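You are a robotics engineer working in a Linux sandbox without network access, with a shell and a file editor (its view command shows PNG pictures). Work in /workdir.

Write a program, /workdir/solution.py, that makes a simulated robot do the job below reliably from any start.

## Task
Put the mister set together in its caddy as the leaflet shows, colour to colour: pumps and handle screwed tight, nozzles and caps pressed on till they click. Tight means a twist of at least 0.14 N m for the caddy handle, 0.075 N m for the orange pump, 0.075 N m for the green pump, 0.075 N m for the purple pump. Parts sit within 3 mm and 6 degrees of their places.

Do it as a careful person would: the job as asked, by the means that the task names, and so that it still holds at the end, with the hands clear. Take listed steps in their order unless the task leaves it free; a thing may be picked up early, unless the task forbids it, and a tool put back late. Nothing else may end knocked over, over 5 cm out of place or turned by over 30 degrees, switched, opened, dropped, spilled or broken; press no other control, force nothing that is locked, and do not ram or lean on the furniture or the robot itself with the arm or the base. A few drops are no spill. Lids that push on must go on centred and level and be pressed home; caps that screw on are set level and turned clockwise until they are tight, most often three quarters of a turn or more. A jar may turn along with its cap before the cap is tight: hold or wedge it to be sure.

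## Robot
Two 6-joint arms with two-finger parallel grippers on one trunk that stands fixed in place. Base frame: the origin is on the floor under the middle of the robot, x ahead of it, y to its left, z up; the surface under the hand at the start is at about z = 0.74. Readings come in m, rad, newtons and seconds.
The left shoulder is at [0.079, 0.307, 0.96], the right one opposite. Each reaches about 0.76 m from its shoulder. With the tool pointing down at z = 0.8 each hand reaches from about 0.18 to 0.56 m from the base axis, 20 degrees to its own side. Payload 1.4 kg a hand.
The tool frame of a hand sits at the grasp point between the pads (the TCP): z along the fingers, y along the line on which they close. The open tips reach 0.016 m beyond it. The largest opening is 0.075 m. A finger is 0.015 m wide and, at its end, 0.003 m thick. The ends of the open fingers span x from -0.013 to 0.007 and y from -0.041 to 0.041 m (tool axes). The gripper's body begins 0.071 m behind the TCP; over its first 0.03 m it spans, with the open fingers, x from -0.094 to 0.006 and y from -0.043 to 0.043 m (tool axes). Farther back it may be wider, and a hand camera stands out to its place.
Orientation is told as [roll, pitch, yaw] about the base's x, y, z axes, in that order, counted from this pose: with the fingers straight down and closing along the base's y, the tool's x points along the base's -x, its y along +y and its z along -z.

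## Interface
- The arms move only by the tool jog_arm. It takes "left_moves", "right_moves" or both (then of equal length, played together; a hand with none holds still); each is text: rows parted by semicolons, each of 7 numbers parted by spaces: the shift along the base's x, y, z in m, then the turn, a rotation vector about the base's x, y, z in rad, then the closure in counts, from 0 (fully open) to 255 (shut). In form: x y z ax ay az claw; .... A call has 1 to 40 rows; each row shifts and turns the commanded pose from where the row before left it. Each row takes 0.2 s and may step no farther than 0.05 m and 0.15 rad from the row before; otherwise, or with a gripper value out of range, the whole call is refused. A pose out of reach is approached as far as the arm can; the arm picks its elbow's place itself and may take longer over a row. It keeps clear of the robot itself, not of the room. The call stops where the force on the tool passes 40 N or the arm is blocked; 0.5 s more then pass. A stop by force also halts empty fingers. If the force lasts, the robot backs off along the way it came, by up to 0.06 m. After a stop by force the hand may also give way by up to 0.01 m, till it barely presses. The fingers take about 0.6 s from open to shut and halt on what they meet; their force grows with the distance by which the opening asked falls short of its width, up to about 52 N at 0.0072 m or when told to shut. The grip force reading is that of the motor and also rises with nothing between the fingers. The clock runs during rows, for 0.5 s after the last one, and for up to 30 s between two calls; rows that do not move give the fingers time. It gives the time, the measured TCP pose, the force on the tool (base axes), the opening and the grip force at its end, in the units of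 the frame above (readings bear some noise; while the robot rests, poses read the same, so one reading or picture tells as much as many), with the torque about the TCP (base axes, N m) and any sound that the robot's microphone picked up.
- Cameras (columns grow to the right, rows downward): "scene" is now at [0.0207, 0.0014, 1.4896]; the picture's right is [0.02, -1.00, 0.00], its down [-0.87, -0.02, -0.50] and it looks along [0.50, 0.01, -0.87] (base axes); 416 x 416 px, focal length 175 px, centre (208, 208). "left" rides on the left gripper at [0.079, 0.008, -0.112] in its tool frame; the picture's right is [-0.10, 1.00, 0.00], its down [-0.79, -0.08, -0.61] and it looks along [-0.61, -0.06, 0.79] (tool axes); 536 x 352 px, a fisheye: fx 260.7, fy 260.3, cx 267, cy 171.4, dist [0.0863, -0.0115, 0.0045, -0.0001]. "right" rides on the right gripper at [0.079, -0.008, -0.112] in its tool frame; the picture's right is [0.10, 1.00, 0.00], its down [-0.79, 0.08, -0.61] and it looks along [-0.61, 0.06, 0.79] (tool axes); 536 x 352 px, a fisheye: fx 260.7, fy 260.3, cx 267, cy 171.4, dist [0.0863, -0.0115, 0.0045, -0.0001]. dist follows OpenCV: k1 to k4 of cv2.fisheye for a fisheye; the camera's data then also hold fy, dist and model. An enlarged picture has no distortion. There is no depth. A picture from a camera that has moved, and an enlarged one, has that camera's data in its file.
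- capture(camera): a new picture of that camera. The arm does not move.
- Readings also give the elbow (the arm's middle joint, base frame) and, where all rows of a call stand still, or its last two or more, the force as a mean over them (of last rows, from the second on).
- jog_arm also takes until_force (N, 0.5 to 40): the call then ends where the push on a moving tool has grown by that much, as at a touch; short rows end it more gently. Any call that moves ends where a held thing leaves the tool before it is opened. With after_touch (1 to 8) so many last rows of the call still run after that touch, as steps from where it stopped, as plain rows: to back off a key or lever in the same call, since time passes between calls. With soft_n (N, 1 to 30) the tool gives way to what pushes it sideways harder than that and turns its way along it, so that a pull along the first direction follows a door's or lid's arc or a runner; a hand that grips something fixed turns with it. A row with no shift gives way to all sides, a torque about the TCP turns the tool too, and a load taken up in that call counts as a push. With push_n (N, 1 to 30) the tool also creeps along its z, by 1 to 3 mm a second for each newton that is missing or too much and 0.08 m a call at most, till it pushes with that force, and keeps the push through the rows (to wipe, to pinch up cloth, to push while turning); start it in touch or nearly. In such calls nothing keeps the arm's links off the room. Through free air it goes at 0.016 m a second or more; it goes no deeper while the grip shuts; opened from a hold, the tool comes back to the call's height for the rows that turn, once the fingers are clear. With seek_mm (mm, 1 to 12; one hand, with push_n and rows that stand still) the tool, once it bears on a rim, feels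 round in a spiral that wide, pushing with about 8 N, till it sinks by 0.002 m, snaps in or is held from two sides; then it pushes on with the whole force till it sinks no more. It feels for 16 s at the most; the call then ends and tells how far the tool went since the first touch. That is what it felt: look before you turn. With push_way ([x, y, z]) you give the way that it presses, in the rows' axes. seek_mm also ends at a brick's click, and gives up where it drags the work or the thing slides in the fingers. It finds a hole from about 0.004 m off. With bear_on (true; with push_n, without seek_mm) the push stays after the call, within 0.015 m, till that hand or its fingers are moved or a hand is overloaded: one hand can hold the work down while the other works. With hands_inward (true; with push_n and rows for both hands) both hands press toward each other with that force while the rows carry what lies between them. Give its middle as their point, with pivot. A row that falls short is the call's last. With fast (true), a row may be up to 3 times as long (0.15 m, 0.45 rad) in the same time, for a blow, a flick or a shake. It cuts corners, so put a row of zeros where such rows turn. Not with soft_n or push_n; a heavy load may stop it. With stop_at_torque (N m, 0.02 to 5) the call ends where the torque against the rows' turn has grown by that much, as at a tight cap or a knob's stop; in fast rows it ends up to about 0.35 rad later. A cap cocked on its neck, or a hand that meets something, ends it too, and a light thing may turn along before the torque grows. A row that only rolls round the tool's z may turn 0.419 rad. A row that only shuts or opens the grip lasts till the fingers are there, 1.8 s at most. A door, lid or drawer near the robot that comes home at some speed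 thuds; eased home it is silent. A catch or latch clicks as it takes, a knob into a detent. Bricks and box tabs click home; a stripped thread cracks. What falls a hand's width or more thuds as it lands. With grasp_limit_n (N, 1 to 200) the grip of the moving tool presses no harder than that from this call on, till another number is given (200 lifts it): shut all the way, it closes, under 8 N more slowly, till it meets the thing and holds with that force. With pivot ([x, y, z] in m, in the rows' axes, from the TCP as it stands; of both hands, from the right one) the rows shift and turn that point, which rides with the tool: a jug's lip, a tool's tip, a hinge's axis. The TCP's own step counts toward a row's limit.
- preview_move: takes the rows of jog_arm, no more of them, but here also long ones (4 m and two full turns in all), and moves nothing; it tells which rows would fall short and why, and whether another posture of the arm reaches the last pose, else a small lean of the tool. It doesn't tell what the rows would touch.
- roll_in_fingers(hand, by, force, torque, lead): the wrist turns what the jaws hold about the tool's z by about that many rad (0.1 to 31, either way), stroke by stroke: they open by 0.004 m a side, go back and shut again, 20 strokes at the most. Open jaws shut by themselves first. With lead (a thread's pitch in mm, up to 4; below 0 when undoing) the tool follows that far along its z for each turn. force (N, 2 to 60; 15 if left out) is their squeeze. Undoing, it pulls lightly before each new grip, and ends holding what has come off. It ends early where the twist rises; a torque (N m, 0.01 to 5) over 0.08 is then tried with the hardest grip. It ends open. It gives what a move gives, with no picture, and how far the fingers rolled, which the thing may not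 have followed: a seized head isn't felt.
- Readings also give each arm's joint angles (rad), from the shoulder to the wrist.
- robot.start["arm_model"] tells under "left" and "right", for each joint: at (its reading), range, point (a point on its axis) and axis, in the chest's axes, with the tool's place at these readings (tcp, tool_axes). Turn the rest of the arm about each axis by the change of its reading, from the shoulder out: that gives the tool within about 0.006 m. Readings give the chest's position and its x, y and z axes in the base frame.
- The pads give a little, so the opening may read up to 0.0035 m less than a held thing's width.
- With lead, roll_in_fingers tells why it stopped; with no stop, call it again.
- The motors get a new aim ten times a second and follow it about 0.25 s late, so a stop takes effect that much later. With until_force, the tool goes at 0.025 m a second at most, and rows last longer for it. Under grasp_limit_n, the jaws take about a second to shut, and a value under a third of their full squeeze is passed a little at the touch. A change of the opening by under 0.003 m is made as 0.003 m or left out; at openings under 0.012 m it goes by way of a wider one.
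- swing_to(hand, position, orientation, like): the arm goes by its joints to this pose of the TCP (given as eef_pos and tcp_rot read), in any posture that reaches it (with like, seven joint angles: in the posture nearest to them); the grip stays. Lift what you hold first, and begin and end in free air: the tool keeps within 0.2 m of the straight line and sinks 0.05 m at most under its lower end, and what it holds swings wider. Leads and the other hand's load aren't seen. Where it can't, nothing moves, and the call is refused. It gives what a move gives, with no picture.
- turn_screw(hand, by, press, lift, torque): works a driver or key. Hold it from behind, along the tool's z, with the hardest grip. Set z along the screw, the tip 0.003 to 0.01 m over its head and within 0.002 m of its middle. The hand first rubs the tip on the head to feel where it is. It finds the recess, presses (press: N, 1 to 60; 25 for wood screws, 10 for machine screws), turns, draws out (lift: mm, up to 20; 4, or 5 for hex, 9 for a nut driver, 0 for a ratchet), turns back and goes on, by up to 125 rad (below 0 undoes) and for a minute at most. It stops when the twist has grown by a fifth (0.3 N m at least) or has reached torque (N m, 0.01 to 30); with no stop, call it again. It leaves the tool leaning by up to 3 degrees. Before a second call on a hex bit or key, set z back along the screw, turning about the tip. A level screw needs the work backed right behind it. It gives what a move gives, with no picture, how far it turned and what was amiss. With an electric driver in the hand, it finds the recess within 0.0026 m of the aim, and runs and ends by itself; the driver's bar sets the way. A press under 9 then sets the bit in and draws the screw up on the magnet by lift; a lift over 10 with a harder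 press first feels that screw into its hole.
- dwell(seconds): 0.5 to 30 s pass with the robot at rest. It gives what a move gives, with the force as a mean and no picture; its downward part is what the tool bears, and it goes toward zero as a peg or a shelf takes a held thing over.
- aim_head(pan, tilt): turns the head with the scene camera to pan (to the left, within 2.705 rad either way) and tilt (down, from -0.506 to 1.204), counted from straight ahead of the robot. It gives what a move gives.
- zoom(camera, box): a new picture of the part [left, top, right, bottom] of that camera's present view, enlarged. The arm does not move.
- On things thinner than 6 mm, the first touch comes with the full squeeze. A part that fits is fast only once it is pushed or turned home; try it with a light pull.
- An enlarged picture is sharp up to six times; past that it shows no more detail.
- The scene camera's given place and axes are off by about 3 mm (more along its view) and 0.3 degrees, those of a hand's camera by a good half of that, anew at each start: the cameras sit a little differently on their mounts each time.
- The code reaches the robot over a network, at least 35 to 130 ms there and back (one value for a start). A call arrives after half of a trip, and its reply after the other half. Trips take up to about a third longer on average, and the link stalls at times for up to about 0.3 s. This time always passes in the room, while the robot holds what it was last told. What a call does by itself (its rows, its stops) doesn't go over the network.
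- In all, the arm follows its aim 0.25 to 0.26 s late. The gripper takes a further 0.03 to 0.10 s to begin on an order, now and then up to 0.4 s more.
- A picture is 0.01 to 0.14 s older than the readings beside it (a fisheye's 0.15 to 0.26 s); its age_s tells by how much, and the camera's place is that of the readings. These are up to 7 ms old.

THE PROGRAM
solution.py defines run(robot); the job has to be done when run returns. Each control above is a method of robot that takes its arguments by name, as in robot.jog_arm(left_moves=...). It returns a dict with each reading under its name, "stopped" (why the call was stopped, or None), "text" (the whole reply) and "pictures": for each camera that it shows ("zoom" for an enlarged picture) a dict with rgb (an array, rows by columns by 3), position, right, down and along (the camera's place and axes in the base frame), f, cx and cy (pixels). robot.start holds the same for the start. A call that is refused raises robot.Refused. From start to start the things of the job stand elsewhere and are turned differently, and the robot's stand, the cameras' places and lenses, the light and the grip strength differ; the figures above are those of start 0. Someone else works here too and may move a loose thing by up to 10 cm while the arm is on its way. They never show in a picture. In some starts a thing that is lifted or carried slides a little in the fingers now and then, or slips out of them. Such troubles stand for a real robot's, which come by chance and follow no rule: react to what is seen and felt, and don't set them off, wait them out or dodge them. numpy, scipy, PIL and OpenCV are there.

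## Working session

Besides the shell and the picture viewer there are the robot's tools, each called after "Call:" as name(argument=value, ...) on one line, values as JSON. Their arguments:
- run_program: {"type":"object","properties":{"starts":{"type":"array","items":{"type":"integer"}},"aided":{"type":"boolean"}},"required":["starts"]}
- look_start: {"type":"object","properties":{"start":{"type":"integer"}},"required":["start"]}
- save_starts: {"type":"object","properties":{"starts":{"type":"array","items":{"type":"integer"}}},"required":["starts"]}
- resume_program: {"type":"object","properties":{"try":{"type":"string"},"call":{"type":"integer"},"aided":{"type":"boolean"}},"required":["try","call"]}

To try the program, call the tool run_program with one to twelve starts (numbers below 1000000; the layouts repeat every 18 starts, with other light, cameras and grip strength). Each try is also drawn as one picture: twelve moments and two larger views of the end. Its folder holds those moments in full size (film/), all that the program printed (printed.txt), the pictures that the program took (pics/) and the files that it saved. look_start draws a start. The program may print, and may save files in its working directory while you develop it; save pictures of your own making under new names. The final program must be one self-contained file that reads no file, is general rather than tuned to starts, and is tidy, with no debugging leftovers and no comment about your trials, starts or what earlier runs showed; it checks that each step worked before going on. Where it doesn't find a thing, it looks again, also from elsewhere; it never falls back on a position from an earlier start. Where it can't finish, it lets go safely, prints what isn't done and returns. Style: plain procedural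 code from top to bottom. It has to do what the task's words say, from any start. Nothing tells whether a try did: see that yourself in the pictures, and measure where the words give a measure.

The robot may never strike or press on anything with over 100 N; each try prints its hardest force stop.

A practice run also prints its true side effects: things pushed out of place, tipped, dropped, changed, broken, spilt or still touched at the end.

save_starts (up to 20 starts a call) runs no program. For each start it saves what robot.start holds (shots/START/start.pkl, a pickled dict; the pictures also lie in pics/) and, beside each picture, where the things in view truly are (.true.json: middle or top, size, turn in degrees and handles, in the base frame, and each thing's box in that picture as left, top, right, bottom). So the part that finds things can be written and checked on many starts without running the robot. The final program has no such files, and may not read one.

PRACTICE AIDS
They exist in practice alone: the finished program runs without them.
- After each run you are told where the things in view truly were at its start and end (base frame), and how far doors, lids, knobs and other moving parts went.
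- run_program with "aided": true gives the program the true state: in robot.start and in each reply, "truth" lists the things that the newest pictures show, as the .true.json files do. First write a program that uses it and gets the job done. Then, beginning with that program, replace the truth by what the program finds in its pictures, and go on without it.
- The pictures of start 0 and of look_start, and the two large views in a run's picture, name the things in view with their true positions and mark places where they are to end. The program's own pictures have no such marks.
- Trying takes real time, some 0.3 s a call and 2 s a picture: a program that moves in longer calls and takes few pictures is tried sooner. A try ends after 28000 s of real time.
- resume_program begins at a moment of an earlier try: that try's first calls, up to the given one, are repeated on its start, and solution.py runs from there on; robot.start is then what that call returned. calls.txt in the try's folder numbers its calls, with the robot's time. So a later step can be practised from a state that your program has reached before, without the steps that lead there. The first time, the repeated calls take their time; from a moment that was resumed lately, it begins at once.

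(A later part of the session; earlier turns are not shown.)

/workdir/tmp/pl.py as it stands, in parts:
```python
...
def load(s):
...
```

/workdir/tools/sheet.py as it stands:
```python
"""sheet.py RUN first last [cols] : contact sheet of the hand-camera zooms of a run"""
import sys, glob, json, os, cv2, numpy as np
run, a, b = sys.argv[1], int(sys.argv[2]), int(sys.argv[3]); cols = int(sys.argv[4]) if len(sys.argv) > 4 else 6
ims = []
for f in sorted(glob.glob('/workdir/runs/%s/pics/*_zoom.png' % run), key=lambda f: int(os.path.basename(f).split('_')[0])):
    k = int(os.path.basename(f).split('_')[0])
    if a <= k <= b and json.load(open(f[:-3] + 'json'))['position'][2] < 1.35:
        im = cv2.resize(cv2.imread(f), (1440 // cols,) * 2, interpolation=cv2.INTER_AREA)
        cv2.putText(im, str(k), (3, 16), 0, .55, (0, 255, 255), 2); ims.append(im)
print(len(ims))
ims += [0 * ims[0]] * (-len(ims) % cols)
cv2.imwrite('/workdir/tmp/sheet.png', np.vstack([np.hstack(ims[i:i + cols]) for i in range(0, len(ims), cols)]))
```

Call:
run_program(starts=[268,270,271,272,273,274,275,276,277,278,279,280], aided=false)

```text
start 268: the program ran to its end; ended at 2119 s after 1171 calls; force stops 0; side effects: none; picture: runs/073_start268/film.png
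truly, at the start (base frame, m): bamboo caddy middle [0.532, 0.126, 0.76], turned -94.0 degrees; orange bottle middle [0.54, -0.051, 0.782], turned 113.0 degrees; green bottle middle [0.669, 0.017, 0.782], turned 75.0 degrees; purple bottle middle [0.439, 0.409, 0.782], turned -44.0 degrees; refill funnel middle [0.62, -0.305, 0.813], turned -176.0 degrees; caddy handle middle [0.656, 0.382, 0.812], turned 143.0 degrees; orange pump middle [0.499, -0.386, 0.753], turned 116.0 degrees; orange nozzle middle [0.504, -0.137, 0.747], turned 66.0 degrees; orange cap middle [0.651, 0.076, 0.754], turned -56.0 degrees; green pump middle [0.435, -0.249, 0.753], turned 176.0 degrees; green nozzle middle [0.413, -0.162, 0.747], turned -172.0 degrees; green cap middle [0.402, 0.091, 0.754], turned -144.0 degrees; purple pump middle [0.507, -0.226, 0.753], turned -19.0 degrees; purple nozzle middle [0.454, -0.128, 0.747], turned 50.0 degrees; purple cap middle [0.451, -0.074, 0.754], turned -169.0 degrees; soap box middle [0.515, 0.485, 0.748], turned -84.0 degrees
truly, at the end (base frame, m): bamboo caddy middle [0.534, 0.128, 0.76], turned -93.0 degrees; orange bottle middle [0.496, 0.168, 0.791], turned -83.0 degrees; green bottle middle [0.576, 0.166, 0.791], turned -149.0 degrees; purple bottle middle [0.572, 0.088, 0.791], turned 82.0 degrees; refill funnel middle [0.494, 0.091, 0.77], turned -135.0 degrees; caddy handle middle [0.534, 0.128, 0.841], turned 110.0 degrees; orange pump middle [0.496, 0.168, 0.81], turned 49.0 degrees; orange nozzle middle [0.496, 0.168, 0.852], turned 94.0 degrees; orange cap middle [0.496, 0.168, 0.852], turned -72.0 degrees; green pump middle [0.576, 0.166, 0.81], turned 14.0 degrees; green nozzle middle [0.576, 0.166, 0.852], turned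 -137.0 degrees; green cap middle [0.576, 0.166, 0.852], turned -122.0 degrees; purple pump middle [0.572, 0.088, 0.81], turned -62.0 degrees; purple nozzle middle [0.572, 0.088, 0.852], turned 35.0 degrees; purple cap middle [0.572, 0.088, 0.852], turned -147.0 degrees
Trouble: the right arm stopped: stopped in row 26 (right hand): the held thing left the tool; the commanded pose is now the measured one
The mister set is together.

start 270: the program ran to its end; ended at 1946 s after 1061 calls; force stops 0; side effects: none; picture: runs/073_start270/film.png
truly, at the start (base frame, m): bamboo caddy middle [0.485, -0.008, 0.76], turned -175.0 degrees; orange bottle middle [0.542, 0.135, 0.782], turned 167.0 degrees; green bottle middle [0.446, 0.251, 0.782], turned 158.0 degrees; purple bottle middle [0.431, 0.403, 0.782], turned -9.0 degrees; refill funnel middle [0.461, -0.332, 0.813], turned -158.0 degrees; caddy handle middle [0.313, 0.251, 0.812], turned -164.0 degrees; orange pump middle [0.52, -0.453, 0.753], turned -14.0 degrees; orange nozzle middle [0.391, -0.151, 0.747], turned -151.0 degrees; orange cap middle [0.365, 0.131, 0.754], turned -11.0 degrees; green pump middle [0.373, -0.296, 0.752], turned -130.0 degrees; green nozzle middle [0.346, 0.044, 0.747], turned 33.0 degrees; green cap middle [0.353, 0.189, 0.754], turned -174.0 degrees; purple pump middle [0.563, -0.38, 0.753], turned -179.0 degrees; purple nozzle middle [0.534, -0.159, 0.747], turned 21.0 degrees; purple cap middle [0.288, 0.333, 0.754], turned 92.0 degrees; pump holder middle [0.451, -0.307, 0.775], turned -68.0 degrees
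truly, at the end (base frame, m): bamboo caddy middle [0.486, -0.008, 0.76], turned -174.0 degrees; orange bottle middle [0.52, 0.035, 0.791], turned -50.0 degrees; green bottle middle [0.529, -0.043, 0.791], turned -64.0 degrees; purple bottle middle [0.451, -0.051, 0.791], turned 90.0 degrees; refill funnel middle [0.443, 0.027, 0.77], turned -115.0 degrees; caddy handle middle [0.486, -0.008, 0.841], turned 160.0 degrees; orange pump middle [0.52, 0.035, 0.81], turned 21.0 degrees; orange nozzle middle [0.52, 0.035, 0.852], turned -122.0 degrees; orange cap middle [0.52, 0.035, 0.852], turned -17.0 degrees; green pump middle [0.529, -0.043, 0.81], turned -46.0 degrees; green nozzle middle [0.529, -0.043, 0.852], turned 14.0 degrees; green cap middle [0.529, -0.043, 0.852], turned 152.0 degrees; purple pump middle [0.451, -0.051, 0.81], turned 14.0 degrees; purple nozzle middle [0.451, -0.051, 0.852], turned 38.0 degrees; purple cap middle [0.451, -0.051, 0.852], turned 108.0 degrees; pink mailer right front ear middle [0.319, 0.685, 0.741], turned to -0.0 degrees (shut 90.0, open 0.0)
truly, parts that move: pink mailer right front ear turns from 90 (shut) to 0 (open) degrees: -0 at the start, -0 to -0 on the way, -0 at the end
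The mister set is together.

start 271: the program ran to its end; ended at 1880 s after 1052 calls; force stops 0; side effects: none; picture: runs/073_start271/film.png
truly, at the start (base frame, m): bamboo caddy middle [0.504, -0.034, 0.76], turned 28.0 degrees; orange bottle middle [0.417, 0.13, 0.782], turned -135.0 degrees; green bottle middle [0.659, 0.29, 0.782], turned -103.0 degrees; purple bottle middle [0.528, 0.127, 0.782], turned 159.0 degrees; refill funnel middle [0.605, -0.296, 0.813], turned 180.0 degrees; caddy handle middle [0.543, 0.338, 0.812], turned 155.0 degrees; orange pump middle [0.383, -0.207, 0.753], turned -95.0 degrees; orange cap middle [0.537, 0.282, 0.754], turned -68.0 degrees; green pump middle [0.725, -0.35, 0.752], turned 128.0 degrees; green nozzle middle [0.433, -0.201, 0.747], turned -93.0 degrees; green cap middle [0.437, 0.307, 0.754], turned -2.0 degrees; purple pump middle [0.388, -0.365, 0.755], turned 81.0 degrees; purple nozzle middle [0.389, -0.391, 0.747], turned 147.0 degrees; purple cap middle [0.416, 0.239, 0.754], turned 2.0 degrees; soap box middle [0.515, 0.485, 0.748], turned -84.0 degrees; pump holder middle [0.605, -0.27, 0.775], turned -90.0 degrees
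truly, at the end (base frame, m): bamboo caddy middle [0.504, -0.032, 0.76], turned 30.0 degrees; orange bottle middle [0.489, -0.085, 0.791], turned -150.0 degrees; green bottle middle [0.451, -0.017, 0.791], turned 1.0 degrees; purple bottle middle [0.518, 0.022, 0.791], turned -67.0 degrees; refill funnel middle [0.558, -0.046, 0.77], turned -150.0 degrees; caddy handle middle [0.504, -0.032, 0.841], turned 118.0 degrees; orange pump middle [0.489, -0.085, 0.81], turned -159.0 degrees; orange cap middle [0.489, -0.085, 0.852], turned -170.0 degrees; green pump middle [0.451, -0.017, 0.81], turned -35.0 degrees; green nozzle middle [0.451, -0.017, 0.852], turned -71.0 degrees; green cap middle [0.451, -0.017, 0.852], turned -44.0 degrees; purple pump middle [0.518, 0.022, 0.81], turned 1.0 degrees; purple nozzle middle [0.518, 0.022, 0.853], turned -166.0 degrees; purple cap middle [0.518, 0.022, 0.852], turned -17.0 degrees
The mister set is together.

start 272: the program ran to its end; ended at 1822 s after 1044 calls; force stops 0; side effects: none; picture: runs/073_start272/film.png
truly, at the start (base frame, m): bamboo caddy middle [0.412, 0.24, 0.76], turned -41.0 degrees; orange bottle middle [0.327, 0.467, 0.782], turned -143.0 degrees; green bottle middle [0.332, 0.36, 0.782], turned 36.0 degrees; purple bottle middle [0.532, 0.301, 0.782], turned -102.0 degrees; refill funnel middle [0.691, 0.051, 0.813], turned -147.0 degrees; caddy handle middle [0.091, 0.492, 0.812], turned -148.0 degrees; orange pump middle [0.467, 0.093, 0.753], turned -159.0 degrees; orange nozzle middle [0.503, -0.054, 0.747], turned -170.0 degrees; orange cap middle [0.247, 0.357, 0.754], turned -112.0 degrees; green pump middle [0.433, 0.022, 0.753], turned -105.0 degrees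; green nozzle middle [0.302, 0.299, 0.747], turned 65.0 degrees; green cap middle [0.377, 0.44, 0.754], turned -42.0 degrees; purple pump middle [0.627, -0.007, 0.753], turned 34.0 degrees; purple nozzle middle [0.662, 0.251, 0.747], turned -109.0 degrees; purple cap middle [0.43, 0.395, 0.754], turned 92.0 degrees; mister leaflet middle [0.552, 0.515, 0.873], turned -39.0 degrees
truly, at the end (base frame, m): bamboo caddy middle [0.412, 0.24, 0.76], turned -41.0 degrees; orange bottle middle [0.356, 0.237, 0.791], turned -31.0 degrees; green bottle middle [0.407, 0.295, 0.791], turned -172.0 degrees; purple bottle middle [0.466, 0.244, 0.791], turned 46.0 degrees; refill funnel middle [0.415, 0.186, 0.77], turned -144.0 degrees; caddy handle middle [0.412, 0.24, 0.841], turned 139.0 degrees; orange pump middle [0.356, 0.237, 0.81], turned -11.0 degrees; orange nozzle middle [0.356, 0.237, 0.853], turned -132.0 degrees; orange cap middle [0.356, 0.237, 0.852], turned 159.0 degrees; green pump middle [0.407, 0.295, 0.81], turned -83.0 degrees; green nozzle middle [0.407, 0.295, 0.852], turned 49.0 degrees; green cap middle [0.407, 0.295, 0.852], turned -70.0 degrees; purple pump middle [0.466, 0.244, 0.81], turned -59.0 degrees; purple nozzle middle [0.466, 0.244, 0.853], turned -88.0 degrees; purple cap middle [0.466, 0.244, 0.852], turned 69.0 degrees; soap box middle [0.021, 0.566, 0.748], turned -39.0 degrees
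The mister set is together.

start 273: the program ran to its end; ended at 1942 s after 1080 calls; force stops 0; side effects: none; picture: runs/073_start273/film.png
truly, at the start (base frame, m): bamboo caddy middle [0.487, 0.127, 0.76], turned 5.0 degrees; orange bottle middle [0.364, 0.498, 0.782], turned 76.0 degrees; green bottle middle [0.328, 0.414, 0.782], turned -35.0 degrees; purple bottle middle [0.349, 0.238, 0.782], turned -6.0 degrees; refill funnel middle [0.516, -0.18, 0.813], turned -178.0 degrees; caddy handle middle [0.44, 0.383, 0.812], turned -163.0 degrees; orange pump middle [0.395, -0.269, 0.753], turned 145.0 degrees; orange nozzle middle [0.636, -0.159, 0.747], turned 1.0 degrees; orange cap middle [0.386, 0.326, 0.754], turned -66.0 degrees; green pump middle [0.591, -0.096, 0.752], turned -112.0 degrees; green nozzle middle [0.433, -0.026, 0.747], turned -72.0 degrees; purple pump middle [0.467, -0.205, 0.761], turned 74.0 degrees; purple nozzle middle [0.367, -0.157, 0.747], turned -180.0 degrees; purple cap middle [0.338, 0.1, 0.754], turned 32.0 degrees; soap box middle [0.415, 0.635, 0.748], turned -84.0 degrees; pump holder middle [0.515, -0.154, 0.775], turned -88.0 degrees
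truly, at the end (base frame, m): bamboo caddy middle [0.487, 0.127, 0.76], turned 5.0 degrees; orange bottle middle [0.451, 0.085, 0.791], turned 172.0 degrees; green bottle middle [0.445, 0.162, 0.791], turned 85.0 degrees; purple bottle middle [0.522, 0.169, 0.791], turned 139.0 degrees; refill funnel middle [0.529, 0.091, 0.77], turned -151.0 degrees; caddy handle middle [0.487, 0.127, 0.841], turned 167.0 degrees; orange pump middle [0.451, 0.085, 0.81], turned 26.0 degrees; orange nozzle middle [0.451, 0.085, 0.852], turned -13.0 degrees; orange cap middle [0.451, 0.085, 0.852], turned -60.0 degrees; green pump middle [0.445, 0.162, 0.81], turned -31.0 degrees; green nozzle middle [0.445, 0.162, 0.852], turned -66.0 degrees; green cap middle [0.445, 0.162, 0.852], turned -9.0 degrees; purple pump middle [0.522, 0.169, 0.81], turned -25.0 degrees; purple nozzle middle [0.522, 0.169, 0.852], turned -133.0 degrees; purple cap middle [0.522, 0.169, 0.852], turned 49.0 degrees
The mister set is together.

start 274: the program ran to its end; ended at 1991 s after 1139 calls; force stops 0; side effects: none; picture: runs/073_start274/film.png
truly, at the start (base frame, m): bamboo caddy middle [0.526, -0.06, 0.76], turned -67.0 degrees; orange bottle middle [0.601, 0.308, 0.782], turned 155.0 degrees; green bottle middle [0.419, 0.15, 0.782], turned 103.0 degrees; purple bottle middle [0.604, 0.089, 0.782], turned 152.0 degrees; refill funnel middle [0.57, -0.323, 0.813], turned -165.0 degrees; caddy handle middle [0.459, 0.253, 0.812], turned -148.0 degrees; orange pump middle [0.43, -0.285, 0.753], turned 147.0 degrees; orange nozzle middle [0.369, -0.436, 0.747], turned 69.0 degrees; orange cap middle [0.346, 0.129, 0.754], turned -169.0 degrees; green pump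 middle [0.352, -0.174, 0.753], turned 15.0 degrees; green nozzle middle [0.518, -0.445, 0.747], turned -46.0 degrees; green cap middle [0.528, 0.276, 0.754], turned 6.0 degrees; purple pump middle [0.363, -0.342, 0.753], turned 161.0 degrees; purple nozzle middle [0.405, -0.3, 0.747], turned -111.0 degrees; purple cap middle [0.485, 0.161, 0.754], turned -92.0 degrees; soap box middle [0.465, 0.435, 0.748], turned -84.0 degrees
truly, at the end (base frame, m): bamboo caddy middle [0.524, -0.058, 0.76], turned -64.0 degrees; orange bottle middle [0.472, -0.04, 0.791], turned -82.0 degrees; green bottle middle [0.542, -0.005, 0.791], turned -115.0 degrees; purple bottle middle [0.575, -0.075, 0.791], turned -54.0 degrees; refill funnel middle [0.506, -0.11, 0.77], turned -140.0 degrees; caddy handle middle [0.524, -0.058, 0.841], turned 164.0 degrees; orange pump middle [0.472, -0.04, 0.81], turned 32.0 degrees; orange nozzle middle [0.472, -0.04, 0.852], turned 132.0 degrees; orange cap middle [0.472, -0.04, 0.852], turned 169.0 degrees; green pump middle [0.542, -0.005, 0.81], turned -81.0 degrees; green nozzle middle [0.542, -0.005, 0.852], turned -4.0 degrees; green cap middle [0.542, -0.005, 0.852], turned 49.0 degrees; purple pump middle [0.575, -0.075, 0.81], turned -83.0 degrees; purple nozzle middle [0.575, -0.075, 0.852], turned -86.0 degrees; purple cap middle [0.575, -0.075, 0.852], turned -102.0 degrees; pink mailer right front ear middle [0.369, 0.635, 0.741], turned to -0.0 degrees (shut 90.0, open 0.0)
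truly, parts that move: pink mailer right front ear turns from 90 (shut) to 0 (open) degrees: -0 at the start, -0 to -0 on the way, -0 at the end
The mister set is together.

start 275: the program ran to its end; ended at 2051 s after 1129 calls; force stops 0; side effects: none; picture: runs/073_start275/film.png
truly, at the start (base frame, m): bamboo caddy middle [0.507, -0.102, 0.76], turned 144.0 degrees; orange bottle middle [0.423, 0.172, 0.782], turned -7.0 degrees; green bottle middle [0.463, 0.058, 0.782], turned -101.0 degrees; purple bottle middle [0.525, 0.073, 0.782], turned 77.0 degrees; refill funnel middle [0.571, -0.382, 0.813], turned 164.0 degrees; caddy handle middle [0.511, 0.208, 0.812], turned 151.0 degrees; orange pump middle [0.698, -0.148, 0.753], turned -151.0 degrees; orange nozzle middle [0.422, -0.26, 0.747], turned 125.0 degrees; orange cap middle [0.723, 0.221, 0.754], turned -88.0 degrees; green pump middle [0.371, -0.27, 0.753], turned -162.0 degrees; green nozzle middle [0.719, -0.462, 0.747], turned 96.0 degrees; green cap middle [0.689, 0.092, 0.754], turned 176.0 degrees; purple pump middle [0.365, -0.323, 0.753], turned 138.0 degrees; purple nozzle middle [0.716, -0.245, 0.747], turned -81.0 degrees; purple cap middle [0.617, 0.196, 0.754], turned -140.0 degrees; soap box middle [0.515, 0.385, 0.748], turned -84.0 degrees
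truly, at the end (base frame, m): bamboo caddy middle [0.509, -0.101, 0.76], turned 145.0 degrees; orange bottle middle [0.563, -0.09, 0.791], turned 129.0 degrees; green bottle middle [0.518, -0.154, 0.791], turned 31.0 degrees; purple bottle middle [0.454, -0.11, 0.791], turned 157.0 degrees; refill funnel middle [0.499, -0.047, 0.77], turned -161.0 degrees; caddy handle middle [0.509, -0.101, 0.841], turned 121.0 degrees; orange pump middle [0.563, -0.09, 0.81], turned -49.0 degrees; orange nozzle middle [0.563, -0.09, 0.852], turned 138.0 degrees; orange cap middle [0.563, -0.09, 0.852], turned -111.0 degrees; green pump middle [0.518, -0.154, 0.81], turned -9.0 degrees; green nozzle middle [0.518, -0.154, 0.853], turned 102.0 degrees; green cap middle [0.518, -0.154, 0.852], turned 148.0 degrees; purple pump middle [0.454, -0.11, 0.81], turned -59.0 degrees; purple nozzle middle [0.454, -0.11, 0.852], turned -40.0 degrees; purple cap middle [0.454, -0.11, 0.852], turned -121.0 degrees; pink mailer right front ear middle [0.419, 0.585, 0.741], turned to -0.0 degrees (shut 90.0, open 0.0)
truly, parts that move: pink mailer right front ear turns from 90 (shut) to 0 (open) degrees: -0 at the start, -0 to -0 on the way, -0 at the end
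The mister set is together.

start 276: the program ran to its end; ended at 1805 s after 1101 calls; force stops 0; side effects: none; picture: runs/073_start276/film.png
truly, at the start (base frame, m): bamboo caddy middle [0.497, -0.07, 0.76], turned -87.0 degrees; orange bottle middle [0.638, 0.021, 0.782], turned -166.0 degrees; green bottle middle [0.535, 0.078, 0.782], turned 159.0 degrees; purple bottle middle [0.65, 0.264, 0.782], turned -139.0 degrees; refill funnel middle [0.603, -0.309, 0.813], turned 176.0 degrees; caddy handle middle [0.561, 0.307, 0.812], turned 169.0 degrees; orange pump middle [0.451, -0.255, 0.753], turned 67.0 degrees; orange nozzle middle [0.38, -0.33, 0.747], turned 32.0 degrees; orange cap middle [0.358, 0.2, 0.754], turned 65.0 degrees; green pump middle [0.484, -0.407, 0.753], turned 20.0 degrees; green nozzle middle [0.37, -0.075, 0.747], turned -168.0 degrees; green cap middle [0.377, 0.131, 0.754], turned -118.0 degrees; purple pump middle [0.401, -0.203, 0.753], turned -47.0 degrees; purple nozzle middle [0.465, -0.437, 0.747], turned -18.0 degrees; purple cap middle [0.377, 0.072, 0.754], turned -50.0 degrees; soap box middle [0.465, 0.435, 0.748], turned -84.0 degrees
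truly, at the end (base frame, m): bamboo caddy middle [0.498, -0.069, 0.76], turned -85.0 degrees; orange bottle middle [0.456, -0.032, 0.791], turned -21.0 degrees; green bottle middle [0.534, -0.026, 0.791], turned 89.0 degrees; purple bottle middle [0.54, -0.104, 0.791], turned -62.0 degrees; refill funnel middle [0.462, -0.111, 0.77], turned -157.0 degrees; caddy handle middle [0.498, -0.069, 0.841], turned 109.0 degrees; orange pump middle [0.456, -0.032, 0.81], turned 11.0 degrees; orange nozzle middle [0.456, -0.032, 0.852], turned 78.0 degrees; orange cap middle [0.456, -0.032, 0.852], turned 45.0 degrees; green pump middle [0.534, -0.026, 0.81], turned 126.0 degrees; green nozzle middle [0.534, -0.026, 0.852], turned -176.0 degrees; green cap middle [0.534, -0.026, 0.852], turned -132.0 degrees; purple pump middle [0.54, -0.104, 0.81], turned -19.0 degrees; purple cap middle [0.54, -0.104, 0.852], turned -77.0 degrees; pink mailer right front ear middle [0.369, 0.635, 0.741], turned to -0.0 degrees (shut 90.0, open 0.0); pink mailer front wall middle [0.368, 0.755, 0.741], turned to 0.0 degrees (shut 90.0, open 0.0)
truly, parts that move: pink mailer right front ear turns from 90 (shut) to 0 (open) degrees: -0 at the start, -0 to -0 on the way, -0 at the end; pink mailer front wall turns from 90 (shut) to 0 (open) degrees: 0 at the start, 0 to 0 on the way, 0 at the end
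The mister set is together.

start 277: the program ran to its end; ended at 1968 s after 1136 calls; force stops 0; side effects: none; picture: runs/073_start277/film.png
truly, at the start (base frame, m): bamboo caddy middle [0.538, 0.056, 0.76], turned 10.0 degrees; orange bottle middle [0.369, 0.199, 0.782], turned 41.0 degrees; green bottle middle [0.357, 0.322, 0.782], turned -158.0 degrees; purple bottle middle [0.565, 0.208, 0.782], turned -130.0 degrees; refill funnel middle [0.551, -0.204, 0.813], turned 180.0 degrees; caddy handle middle [0.575, 0.426, 0.812], turned 175.0 degrees; orange pump middle [0.644, -0.141, 0.753], turned -58.0 degrees; orange nozzle middle [0.429, -0.284, 0.747], turned 121.0 degrees; orange cap middle [0.475, 0.487, 0.754], turned -143.0 degrees; green pump middle [0.44, -0.242, 0.752], turned -39.0 degrees; green nozzle middle [0.461, -0.159, 0.747], turned -68.0 degrees; green cap middle [0.383, 0.043, 0.754], turned -8.0 degrees; purple pump middle [0.383, -0.224, 0.753], turned 89.0 degrees; purple nozzle middle [0.38, -0.096, 0.747], turned 100.0 degrees; purple cap middle [0.553, 0.369, 0.754], turned -132.0 degrees; long blue tile middle [0.521, -0.692, 0.744], turned -94.0 degrees
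truly, at the end (base frame, m): bamboo caddy middle [0.475, 0.085, 0.76], turned -1.0 degrees; orange bottle middle [0.434, 0.048, 0.791], turned -172.0 degrees; green bottle middle [0.437, 0.126, 0.791], turned -20.0 degrees; purple bottle middle [0.515, 0.124, 0.791], turned 11.0 degrees; refill funnel middle [0.514, 0.046, 0.77], turned -154.0 degrees; caddy handle middle [0.475, 0.085, 0.841], turned 138.0 degrees; orange pump middle [0.434, 0.048, 0.81], turned 29.0 degrees; orange nozzle middle [0.434, 0.048, 0.852], turned 161.0 degrees; orange cap middle [0.434, 0.048, 0.852], turned 150.0 degrees; green pump middle [0.437, 0.126, 0.81], turned 7.0 degrees; green nozzle middle [0.437, 0.126, 0.853], turned -45.0 degrees; green cap middle [0.437, 0.126, 0.852], turned -40.0 degrees; purple pump middle [0.515, 0.124, 0.81], turned 53.0 degrees; purple nozzle middle [0.515, 0.124, 0.852], turned 122.0 degrees; purple cap middle [0.515, 0.124, 0.852], turned 173.0 degrees
Trouble: the left camera does not find the caddy
The mister set is together.

start 278: the program ran to its end; ended at 1589 s after 941 calls; force stops 0; side effects: mister green on the floor; pump green on the floor; picture: runs/073_start278/film.png
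truly, at the start (base frame, m): bamboo caddy middle [0.525, 0.025, 0.76], turned -90.0 degrees; orange bottle middle [0.492, 0.398, 0.782], turned -18.0 degrees; green bottle middle [0.497, 0.251, 0.782], turned 122.0 degrees; purple bottle middle [0.385, 0.134, 0.782], turned 77.0 degrees; refill funnel middle [0.645, -0.251, 0.813], turned -172.0 degrees; caddy handle middle [0.431, 0.342, 0.812], turned -158.0 degrees; orange pump middle [0.442, -0.11, 0.753], turned -124.0 degrees; orange nozzle middle [0.402, -0.004, 0.747], turned -23.0 degrees; orange cap middle [0.368, 0.25, 0.754], turned -169.0 degrees; green pump middle [0.648, -0.014, 0.753], turned -147.0 degrees; green nozzle middle [0.406, -0.124, 0.747], turned 127.0 degrees; green cap middle [0.456, 0.174, 0.754], turned 70.0 degrees; purple pump middle [0.577, -0.133, 0.753], turned 77.0 degrees; purple nozzle middle [0.366, 0.021, 0.747], turned -107.0 degrees; purple cap middle [0.377, 0.321, 0.754], turned -8.0 degrees; pump holder middle [0.641, -0.225, 0.775], turned -82.0 degrees
truly, at the end (base frame, m): bamboo caddy middle [0.525, 0.025, 0.76], turned -90.0 degrees; orange bottle middle [0.486, 0.065, 0.791], turned 141.0 degrees; green bottle middle [0.014, 0.567, 0.018], turned 93.0 degrees; purple bottle middle [0.564, -0.013, 0.791], turned -4.0 degrees; refill funnel middle [0.486, -0.013, 0.77], turned -150.0 degrees; caddy handle middle [0.431, 0.342, 0.812], turned -158.0 degrees; orange pump middle [0.486, 0.065, 0.81], turned 22.0 degrees; orange nozzle middle [0.486, 0.065, 0.852], turned -10.0 degrees; orange cap middle [0.368, 0.25, 0.754], turned -169.0 degrees; green nozzle middle [0.418, -0.12, 0.747], turned -151.0 degrees; green cap middle [0.456, 0.174, 0.754], turned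 70.0 degrees; purple nozzle middle [0.564, -0.013, 0.853], turned -95.0 degrees; purple cap middle [0.377, 0.321, 0.754], turned -8.0 degrees
truly, parts that move: pink mailer right front ear turns from 90 (shut) to 0 (open) degrees: -0 at the start, -0 to -0 on the way, -0 at the end
Trouble: the green nozzle is held up on its way down
Trouble: the seat of the green nozzle is not where it was
Trouble: the seat of the green nozzle is not where it was
Trouble: the seat of the green nozzle is not where it was
Trouble: the seat of the green nozzle is not where it was
Trouble: the seat of the green nozzle is not where it was
Trouble: the left arm stopped: stopped in row 9 (left hand): the held thing left the tool; the commanded pose is now the measured one
Not done: green nozzle, orange cap, green cap, purple cap, handle

start 279: the program ran to its end; ended at 1862 s after 1066 calls; force stops 0; side effects: none; picture: runs/073_start279/film.png
truly, at the start (base frame, m): bamboo caddy middle [0.478, 0.082, 0.76], turned -100.0 degrees; orange bottle middle [0.442, 0.268, 0.782], turned 140.0 degrees; green bottle middle [0.307, 0.146, 0.782], turned -69.0 degrees; purple bottle middle [0.291, 0.266, 0.782], turned 150.0 degrees; refill funnel middle [0.459, -0.25, 0.813], turned 173.0 degrees; caddy handle middle [0.256, 0.407, 0.812], turned -143.0 degrees; orange pump middle [0.265, -0.321, 0.753], turned -112.0 degrees; orange nozzle middle [0.267, -0.151, 0.747], turned -79.0 degrees; orange cap middle [0.646, 0.238, 0.754], turned -176.0 degrees; green pump middle [0.421, -0.342, 0.753], turned 107.0 degrees; green nozzle middle [0.356, -0.226, 0.747], turned 130.0 degrees; green cap middle [0.358, -0.1, 0.754], turned -3.0 degrees; purple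 pump middle [0.338, -0.236, 0.753], turned -81.0 degrees; purple nozzle middle [0.3, -0.072, 0.747], turned -33.0 degrees; purple cap middle [0.334, 0.384, 0.754], turned 39.0 degrees; pump holder middle [0.463, -0.224, 0.775], turned -97.0 degrees
truly, at the end (base frame, m): bamboo caddy middle [0.479, 0.085, 0.76], turned -97.0 degrees; orange bottle middle [0.445, 0.129, 0.791], turned 70.0 degrees; green bottle middle [0.523, 0.12, 0.791], turned 100.0 degrees; purple bottle middle [0.514, 0.042, 0.791], turned -151.0 degrees; refill funnel middle [0.436, 0.05, 0.77], turned -146.0 degrees; caddy handle middle [0.479, 0.085, 0.841], turned -167.0 degrees; orange pump middle [0.445, 0.129, 0.81], turned 180.0 degrees; orange nozzle middle [0.445, 0.129, 0.852], turned -38.0 degrees; orange cap middle [0.445, 0.129, 0.852], turned 171.0 degrees; green pump middle [0.523, 0.12, 0.81], turned 17.0 degrees; green nozzle middle [0.523, 0.12, 0.852], turned 165.0 degrees; green cap middle [0.523, 0.12, 0.852], turned 27.0 degrees; purple pump middle [0.514, 0.042, 0.81], turned 28.0 degrees; purple nozzle middle [0.514, 0.042, 0.852], turned 3.0 degrees; purple cap middle [0.514, 0.042, 0.852], turned -46.0 degrees; pink mailer right front ear middle [0.269, 0.735, 0.741], turned to -0.0 degrees (shut 90.0, open 0.0)
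truly, parts that move: pink mailer right front ear turns from 90 (shut) to 0 (open) degrees: -0 at the start, -0 to -0 on the way, -0 at the end
The mister set is together.

start 280: the program ran to its end; ended at 2055 s after 1107 calls; force stops 0; side effects: none; picture: runs/073_start280/film.png
truly, at the start (base frame, m): bamboo caddy middle [0.365, 0.088, 0.76], turned -10.0 degrees; orange bottle middle [0.363, 0.342, 0.782], turned 91.0 degrees; green bottle middle [0.617, 0.442, 0.782], turned 103.0 degrees; purple bottle middle [0.471, 0.243, 0.782], turned 89.0 degrees; refill funnel middle [0.54, -0.201, 0.813], turned -164.0 degrees; caddy handle middle [0.445, 0.435, 0.812], turned -143.0 degrees; orange pump middle [0.585, 0.154, 0.753], turned -46.0 degrees; orange nozzle middle [0.366, -0.101, 0.747], turned 45.0 degrees; orange cap middle [0.375, 0.229, 0.754], turned -110.0 degrees; green pump middle [0.609, -0.166, 0.753], turned -94.0 degrees; green nozzle middle [0.417, -0.212, 0.747], turned -128.0 degrees; green cap middle [0.584, 0.079, 0.754], turned 42.0 degrees; purple nozzle middle [0.289, -0.281, 0.747], turned 38.0 degrees; purple cap middle [0.57, 0.287, 0.754], turned 40.0 degrees; pump holder middle [0.533, -0.176, 0.775], turned -74.0 degrees
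truly, at the end (base frame, m): bamboo caddy middle [0.365, 0.088, 0.76], turned -10.0 degrees; orange bottle middle [0.319, 0.056, 0.791], turned -6.0 degrees; green bottle middle [0.332, 0.133, 0.791], turned 1.0 degrees; purple bottle middle [0.409, 0.12, 0.791], turned -136.0 degrees; refill funnel middle [0.396, 0.043, 0.77], turned -136.0 degrees; caddy handle middle [0.365, 0.088, 0.841], turned 160.0 degrees; orange pump middle [0.319, 0.056, 0.81], turned -153.0 degrees; orange nozzle middle [0.319, 0.056, 0.852], turned 65.0 degrees; orange cap middle [0.319, 0.056, 0.852], turned -143.0 degrees; green pump middle [0.332, 0.133, 0.81], turned -166.0 degrees; green nozzle middle [0.332, 0.133, 0.852], turned -78.0 degrees; green cap middle [0.332, 0.133, 0.852], turned 57.0 degrees; purple pump middle [0.409, 0.12, 0.81], turned 61.0 degrees; purple nozzle middle [0.409, 0.12, 0.852], turned 24.0 degrees; purple cap middle [0.409, 0.12, 0.852], turned 8.0 degrees; soap box middle [0.415, 0.585, 0.748], turned -84.0 degrees
truly, parts that move: pink mailer right front ear turns from 90 (shut) to 0 (open) degrees: -0 at the start, -0 to -0 on the way, -0 at the end
The mister set is together.
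```

```bash
cd /workdir && cmp solution.py src_bak_073/solution_073.py; ls runs/073_start278/pics | wc -l; ls runs/073_start278/film; python3 - <<'EOF'
import glob, json, os, numpy as np
num = lambda f: int(os.path.basename(f).split('_')[0])
d = '/workdir/runs/073_start278/'
zooms = [c for c in (l.split() for l in open(d + 'calls.txt')) if c[3] == 'zoom']
fs = sorted(glob.glob(d + 'pics/*_zoom.png'), key=num)
print(len(zooms), len(fs))
print(' '.join('%s:%d%s' % (c[0], num(f), 's' if json.load(open(f[:-3] + 'json'))['position'][2] > 1.35 else '') for c, f in zip(zooms, fs) if int(c[0]) > 650))
EOF
```

```text
534
00_0s.png
01_50s.png
02_115s.png
03_172s.png
04_246s.png
05_395s.png
06_542s.png
07_835s.png
08_979s.png
09_1143s.png
10_1415s.png
11_1589s.png
264 264
653:708 656:711 658:713s 659:714s 660:715s 661:716s 662:717s 663:718s 664:719s 665:720s 666:721s 667:722s 671:726 677:732 680:735 681:736 684:739 690:745 692:747s 693:748s 694:749s 695:750s 696:751s 697:752s 698:753s 699:754s 700:755s 701:756s 704:759 705:760 708:764 710:766s 711:767s 712:768s 713:769s 714:770s 715:771s 716:772s 717:773s 718:774s 719:775s 722:778 729:785 733:789 739:795 742:798 743:799 746:802 748:804s 749:805s 750:806s 751:807s 752:808s 753:809s 754:810s 755:811s 756:812s 757:813s 760:816 761:817 764:820 766:823s 767:824s 768:825s 769:826s 770:827s 771:828s 772:829s 773:830s 774:831s 775:832s 778:835 785:842 789:846 795:852 798:855 799:856 802:859 804:861s 805:862s 806:863s 807:864s 808:865s 809:866s 810:867s 811:868s 812:869s 813:870s 816:873 817:874 820:877 822:879s 823:880s 824:881s 825:882s 826:883s 827:884s 828:885s 829:886s 830:887s 831:888s 841:899s 842:900s 843:901s 844:902s 845:903s 846:904s 847:905s 848:906s 849:907s 850:908s 854:912 860:918 863:921 864:922 867:925 876:934 880:938 890:949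 895:954 900:959 906:965 909:968 910:969 913:972 922:981 926:985 935:995 940:1000
```

View /workdir/runs/073_start278/film.png

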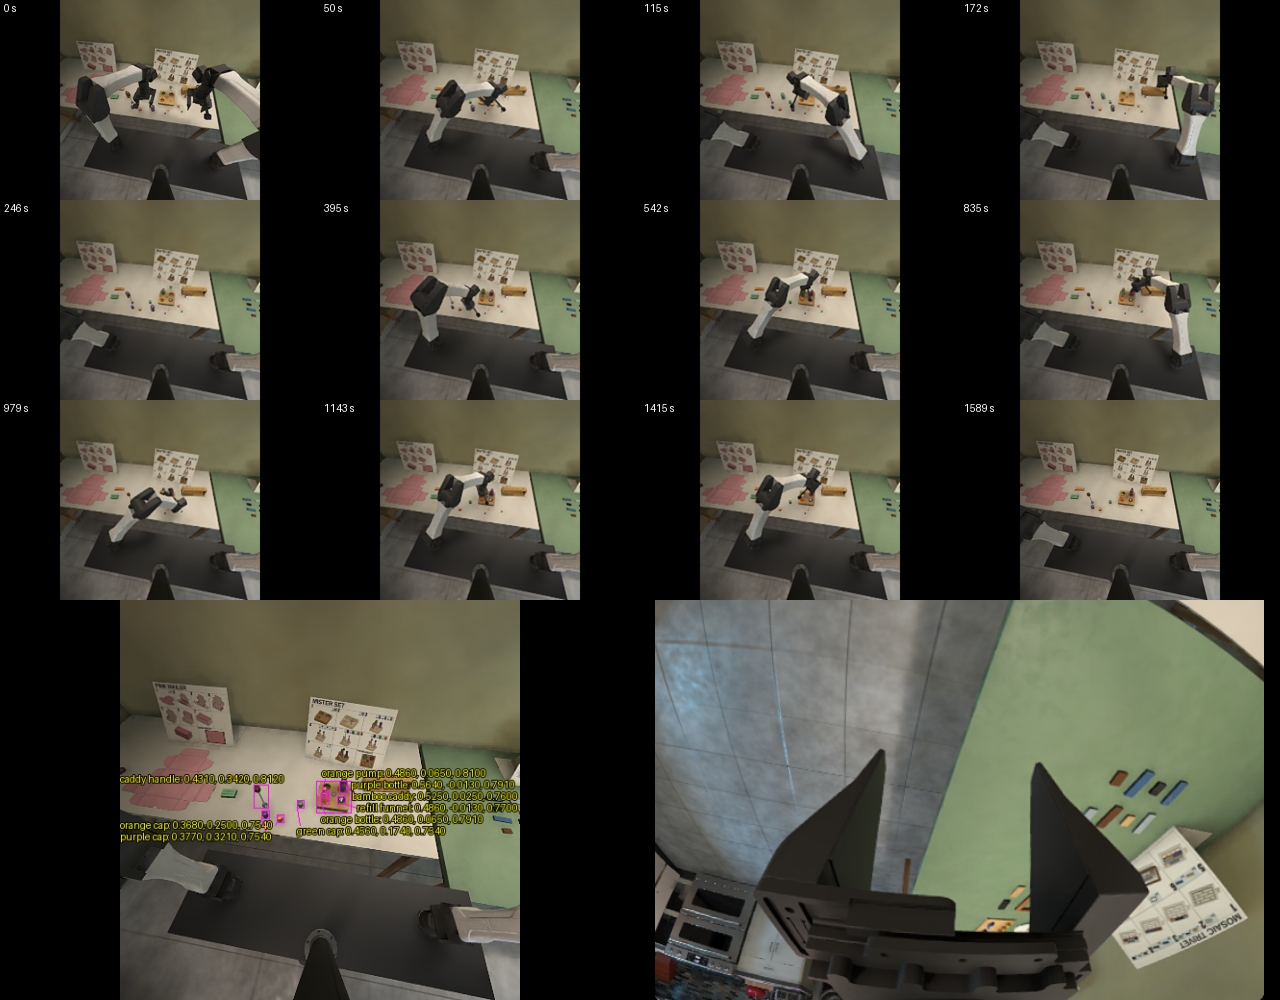

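```bash
cd /workdir && python3 tools/sheet.py 073_start278 672 746 5; sed -n 625,672p runs/073_start278/calls.txt | tr '\n' ';'; echo; sed -n '/^def lip_of/,/^def height_over_place/p;/^def seen_on_seat/,/^def press_home/p;/^def check_both/,/^def lip_of/p' src/p9_assembly.py; sed -n '/^def lift(/,/^def settled/p;/^def refit_load/,/^def make_sure_of/p' src/p8_handling.py
```

```text
10
625 1141.6 s jog_arm;626 1143.2 s jog_arm;627 1147.4 s jog_arm;628 1149.0 s jog_arm;629 1150.2 s jog_arm;630 1155.3 s jog_arm;631 1156.1 s jog_arm;632 1158.1 s jog_arm;633 1159.6 s jog_arm;634 1163.8 s jog_arm;635 1165.4 s jog_arm;636 1166.5 s jog_arm;637 1171.7 s jog_arm;638 1171.8 s zoom;639 1172.7 s jog_arm;640 1174.5 s jog_arm;641 1176.3 s jog_arm;642 1180.4 s jog_arm;643 1182.1 s jog_arm;644 1183.3 s jog_arm;645 1188.4 s jog_arm;646 1189.3 s jog_arm;647 1191.1 s jog_arm;648 1192.6 s jog_arm;649 1196.8 s jog_arm;650 1198.4 s jog_arm;651 1199.5 s jog_arm;652 1204.7 s jog_arm;653 1204.8 s zoom;654 1206.5 s jog_arm;655 1207.3 s jog_arm;656 1207.4 s zoom;657 1213.2 s jog_arm;658 1213.3 s zoom;659 1213.4 s zoom;660 1213.4 s zoom;661 1213.5 s zoom;662 1213.6 s zoom;663 1213.6 s zoom;664 1213.7 s zoom;665 1213.8 s zoom;666 1213.8 s zoom;667 1213.9 s zoom;668 1215.7 s jog_arm;669 1222.9 s jog_arm;670 1224.3 s jog_arm;671 1224.3 s zoom;672 1225.8 s jog_arm;
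def check_both(hand, name, reach):
    """Measure the held part and its seat in one picture."""
    view = look_at_seat(hand, name)
    check_load(hand, view)
    if refit_seat(view, name, reach) < 0.5 and in_picture(view, project(view, place_of(name)[:3, 3]), 40):
        raise Trouble('the seat of the %s is not where it was' % name)


def lip_of(name):
def lip_of(name):
    """The point of a part, in its own frame, that meets the seat's mouth."""
    return UP * (56 * MM if things[name]['kind'] == 'pump' else 0)


def enter(hand, name, spin):
    """Bring a held part down on its seat. Plunges that end in the air show by how much the aim must be trimmed."""
    arm, kind, lip = arms[hand], things[name]['kind'], lip_of(name)
    heights = FITS[kind]
    lead = lead_down(hand, shift(UP * heights['mouth']) @ spin @ inverse(arm['hold']))
    trim = np.zeros(3)

    def go_to(height, drop):
        goal = shift(offset) @ moved_to(spin, place_of(name)) @ shift(UP * height)
        plunge(hand, shift(trim) @ goal @ inverse(arm['hold']), max(drop, height_over_place(name) - height), lead)
        miss = apply(things[name]['pose'], lip) - apply(goal, lip)
        say('   plunge to %.1f' % (height * 1000), 'miss', miss * 1000, 'trim', trim * 1000)
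        if max(length(miss), length(trim)) > 14 * MM:
            raise Trouble('the %s is held up on its way down' % name)
        return miss

    ahead, correction = level(heading(spin[:3, 3] - camera_now(hand)[:3, 3])), np.zeros(3)
    for attempt, (out, across) in enumerate(SEARCH[:1] * (kind in PUSH_GRIPS) + SEARCH):
        wanted = (out * ahead + across * np.cross(UP, ahead)) * heights['step']
        offset = wanted + correction
        say('  attempt', name, attempt, 'correction %.1f %.1f' % (correction @ ahead * 1000, np.cross(ahead, correction)[2] * 1000))
        if attempt == 0:
            trim = trim - go_to(heights['clear'] + 13 * MM, 18 * MM)
        trim = trim - go_to(heights['clear'] + 6 * MM, 18 * MM) * (0.8 if attempt == 0 else 0.3)
        check_both(hand, name, 4 * MM)
        if kind == 'pump' and any(go_to(heights['clear'] - depth, 18 * MM)[2] > 4 * MM for depth in (8 * MM, 24 * MM)):
            continue
        for count in range(5):
            miss = go_to(heights['mouth'] + 4.5 * MM, 18 * MM)
            trim = trim - 0.5 * miss
            if length(miss[:2]) < (0.45 + 0.1 * count) * MM and abs(miss[2]) < 2 * MM:
                break
        if kind in PUSH_GRIPS:
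            miss = go_to(heights['mouth'] - 1.5 * MM, 24 * MM)
            squeeze(hand, PUSH_GRIPS[kind])
            sink(hand, 0, arm['hold'][:3, 3], 2)
            arm['touch'] = tool_now(hand)
            aside = press_on(hand, name)
            if aside is None:
                return
            correction = correction - 0.7 * (aside - wanted - miss * [1, 1, 0])
            if length(correction) > 6 * MM:
                correction = -correction / 3  # a part that sinks behind its seat looks like one that is short of it
        else:
            go_to(heights['mouth'] - (3 if kind == 'pump' else 6.5) * MM, 27 * MM)
            arm['swing'] = LOOSE_SWING
            if kind == 'handle':
                check_both(hand, name, 4 * MM)
            if kind == 'pump' or over_seat(name, 6 * MM) < heights['mouth'] - 3.5 * MM:
                sink(hand, max(height_over_place(name) - heights['rest'], 0), apply(arm['hold'], lip), 3)
                return
        arm['swing'] = LOOSE_SWING
    raise Trouble('the %s does not go in' % name)


def height_over_place(name):
def seen_on_seat(hand, name, lifted=0.0):
    """Where a held part is from its place, by a picture alone, which holds also while a load bends the arm.

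    The picture gives a sight line. Gives its point nearest to the seat's axis, where the part is if it is centred,
    and how far the part is aside if it rests on its seat's mouth.
    """
    view = look_at_seat(hand, name)
    check_load(hand, view)
    seat, place = stack_under(name), place_of(name)
    pieces = [(things[part]['kind'], inverse(place) @ things[part]['pose']) for part in seat]
    pose, share, _ = max((fit(view, pieces, start, start, [5 * MM] * 3 + [0.03] * 3, 11 * MM, others_than(*seat), 0)
                          for start in (place, shift(UP * lifted) @ place)[:1 + (lifted > 0)]), key=lambda result: result[1])
    if share < 0.5:
        raise Trouble('the seat of the %s does not show' % name)
    eye, foot = apply(place @ inverse(pose), [view['eye'], things[name]['pose'][:3, 3]]) - place[:3, 3]
    ray = unit(foot - eye)
    over = foot - ray * (foot[:2] @ ray[:2]) / (ray[:2] @ ray[:2])
    beyond = np.clip((FITS[things[name]['kind']]['mouth'] - over[2]) * ray[2] / (ray[2] ** 2 + 0.03), -4 * MM, 4 * MM)
    say('   seen height %.1f beyond %.1f across %.1f dep %.0f' % (over[2] * 1000, beyond * 1000, np.cross(unit(ray * [1, 1, 0]), over)[2] * 1000, -np.degrees(np.arcsin(ray[2]))))
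    return over, (over + beyond * ray) * [1, 1, 0]


def press_home(hand, name, touch):
def refit_load(hand, view):
    """Fit the held part's pose in the fingers to a picture, searching wider if it has slid or swung.

    Tells whether the picture bears that pose out.
    """
    arm = arms[hand]
    if not still_held(hand):
        raise Trouble('the %s has slipped out' % arm['load'])
    thing, tool, others = things[arm['load']], tool_now(hand), others_than(*around(arm['load']))
    if out_of_sight(view, thing, others) or not shows_in(hand, thing['kind'], arm['hold'], arm['width']):
        return True
    pieces, roll = [(thing['kind'], np.eye(4))], 0.015 + 0.7 * abs(arm['hold'][1, 2]) * (abs(arm['hold'][1, 2]) > 0.08)
    frame = shift(apply(tool, PADS)) @ swing(level(heading(tool[:, 1])), tool[:3, 1]) @ turn(UP * (heading(tool[:, 1]) - np.pi / 2))
    pose, share, _ = fit(view, pieces, thing['pose'], frame, [0.7 * MM, 1 * MM, 1.5 * MM, roll, arm['swing'], roll], 3 * MM, others)
    needed = share + 0.13
    for angle, slide in itertools.product(SWINGS if share < 0.8 else (), (0, -10 * MM)):
        start = frame @ shift(UP * slide) @ turn([0, angle, 0]) @ inverse(frame) @ thing['pose']
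        wide, wide_share, _ = fit(view, pieces, start, frame, [1.5 * MM, 1 * MM, 6 * MM, roll, 0.15, roll], 8 * MM, others)
        score = wide_share - 0.25 * angle_between(wide[:3, 2], thing['pose'][:3, 2])
        if score > needed and wide_share > 0.6 and colour_share(view, arm['load'], wide) > 0.4:
            pose, share, needed, arm['swing'] = wide, wide_share, score, LOOSE_SWING
    if share > 0.45:
        arm['hold'] = squared(inverse(tool) @ pose)
        thing['pose'] = tool @ arm['hold']
    return share > 0.45


def check_load(hand, view):
    if not refit_load(hand, view):
        raise Trouble('the %s is not in the hand as it should be' % arms[hand]['load'])


def make_sure_of(name):
def lift(hand, height):
    arm = arms[hand]
    follow(hand, way_out(hand, tool_now(hand), arm['width'], arm['load'], arm['hold'], height)[1], 0.4)
    rest(hand)


def let_go(hand, state):
    """Ease off whatever the hand presses with, and open it."""
    arm = arms[hand]
    follow(hand, [arm['q']], learn=False)
    things[arm['load']].update(state=state, pinch=tool_now(hand)[:3, 1])
    arm.update(load=None, touch=None)
    open_to(hand, arm['width'] + 10 * MM)


def back_off(hand):
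    """Draw the open fingers back from a part, by the way that is clearest."""
    tool = tool_now(hand)
    paths = [line(hand, tool, shift(unit(up * UP - tool[:3, 2]) * 45 * MM) @ tool) for up in (1, 0, 10)]
    balls = balls_now(hand)
    gaps = [min(clearance(hand, path, balls, (), -10 * MM).min(), 2 * MM) + min(room.min(), 0) for path, room in paths]
    follow(hand, paths[np.argmax(gaps)][0], 0.5)
    rest(hand)


def settled(kind, pose):
```

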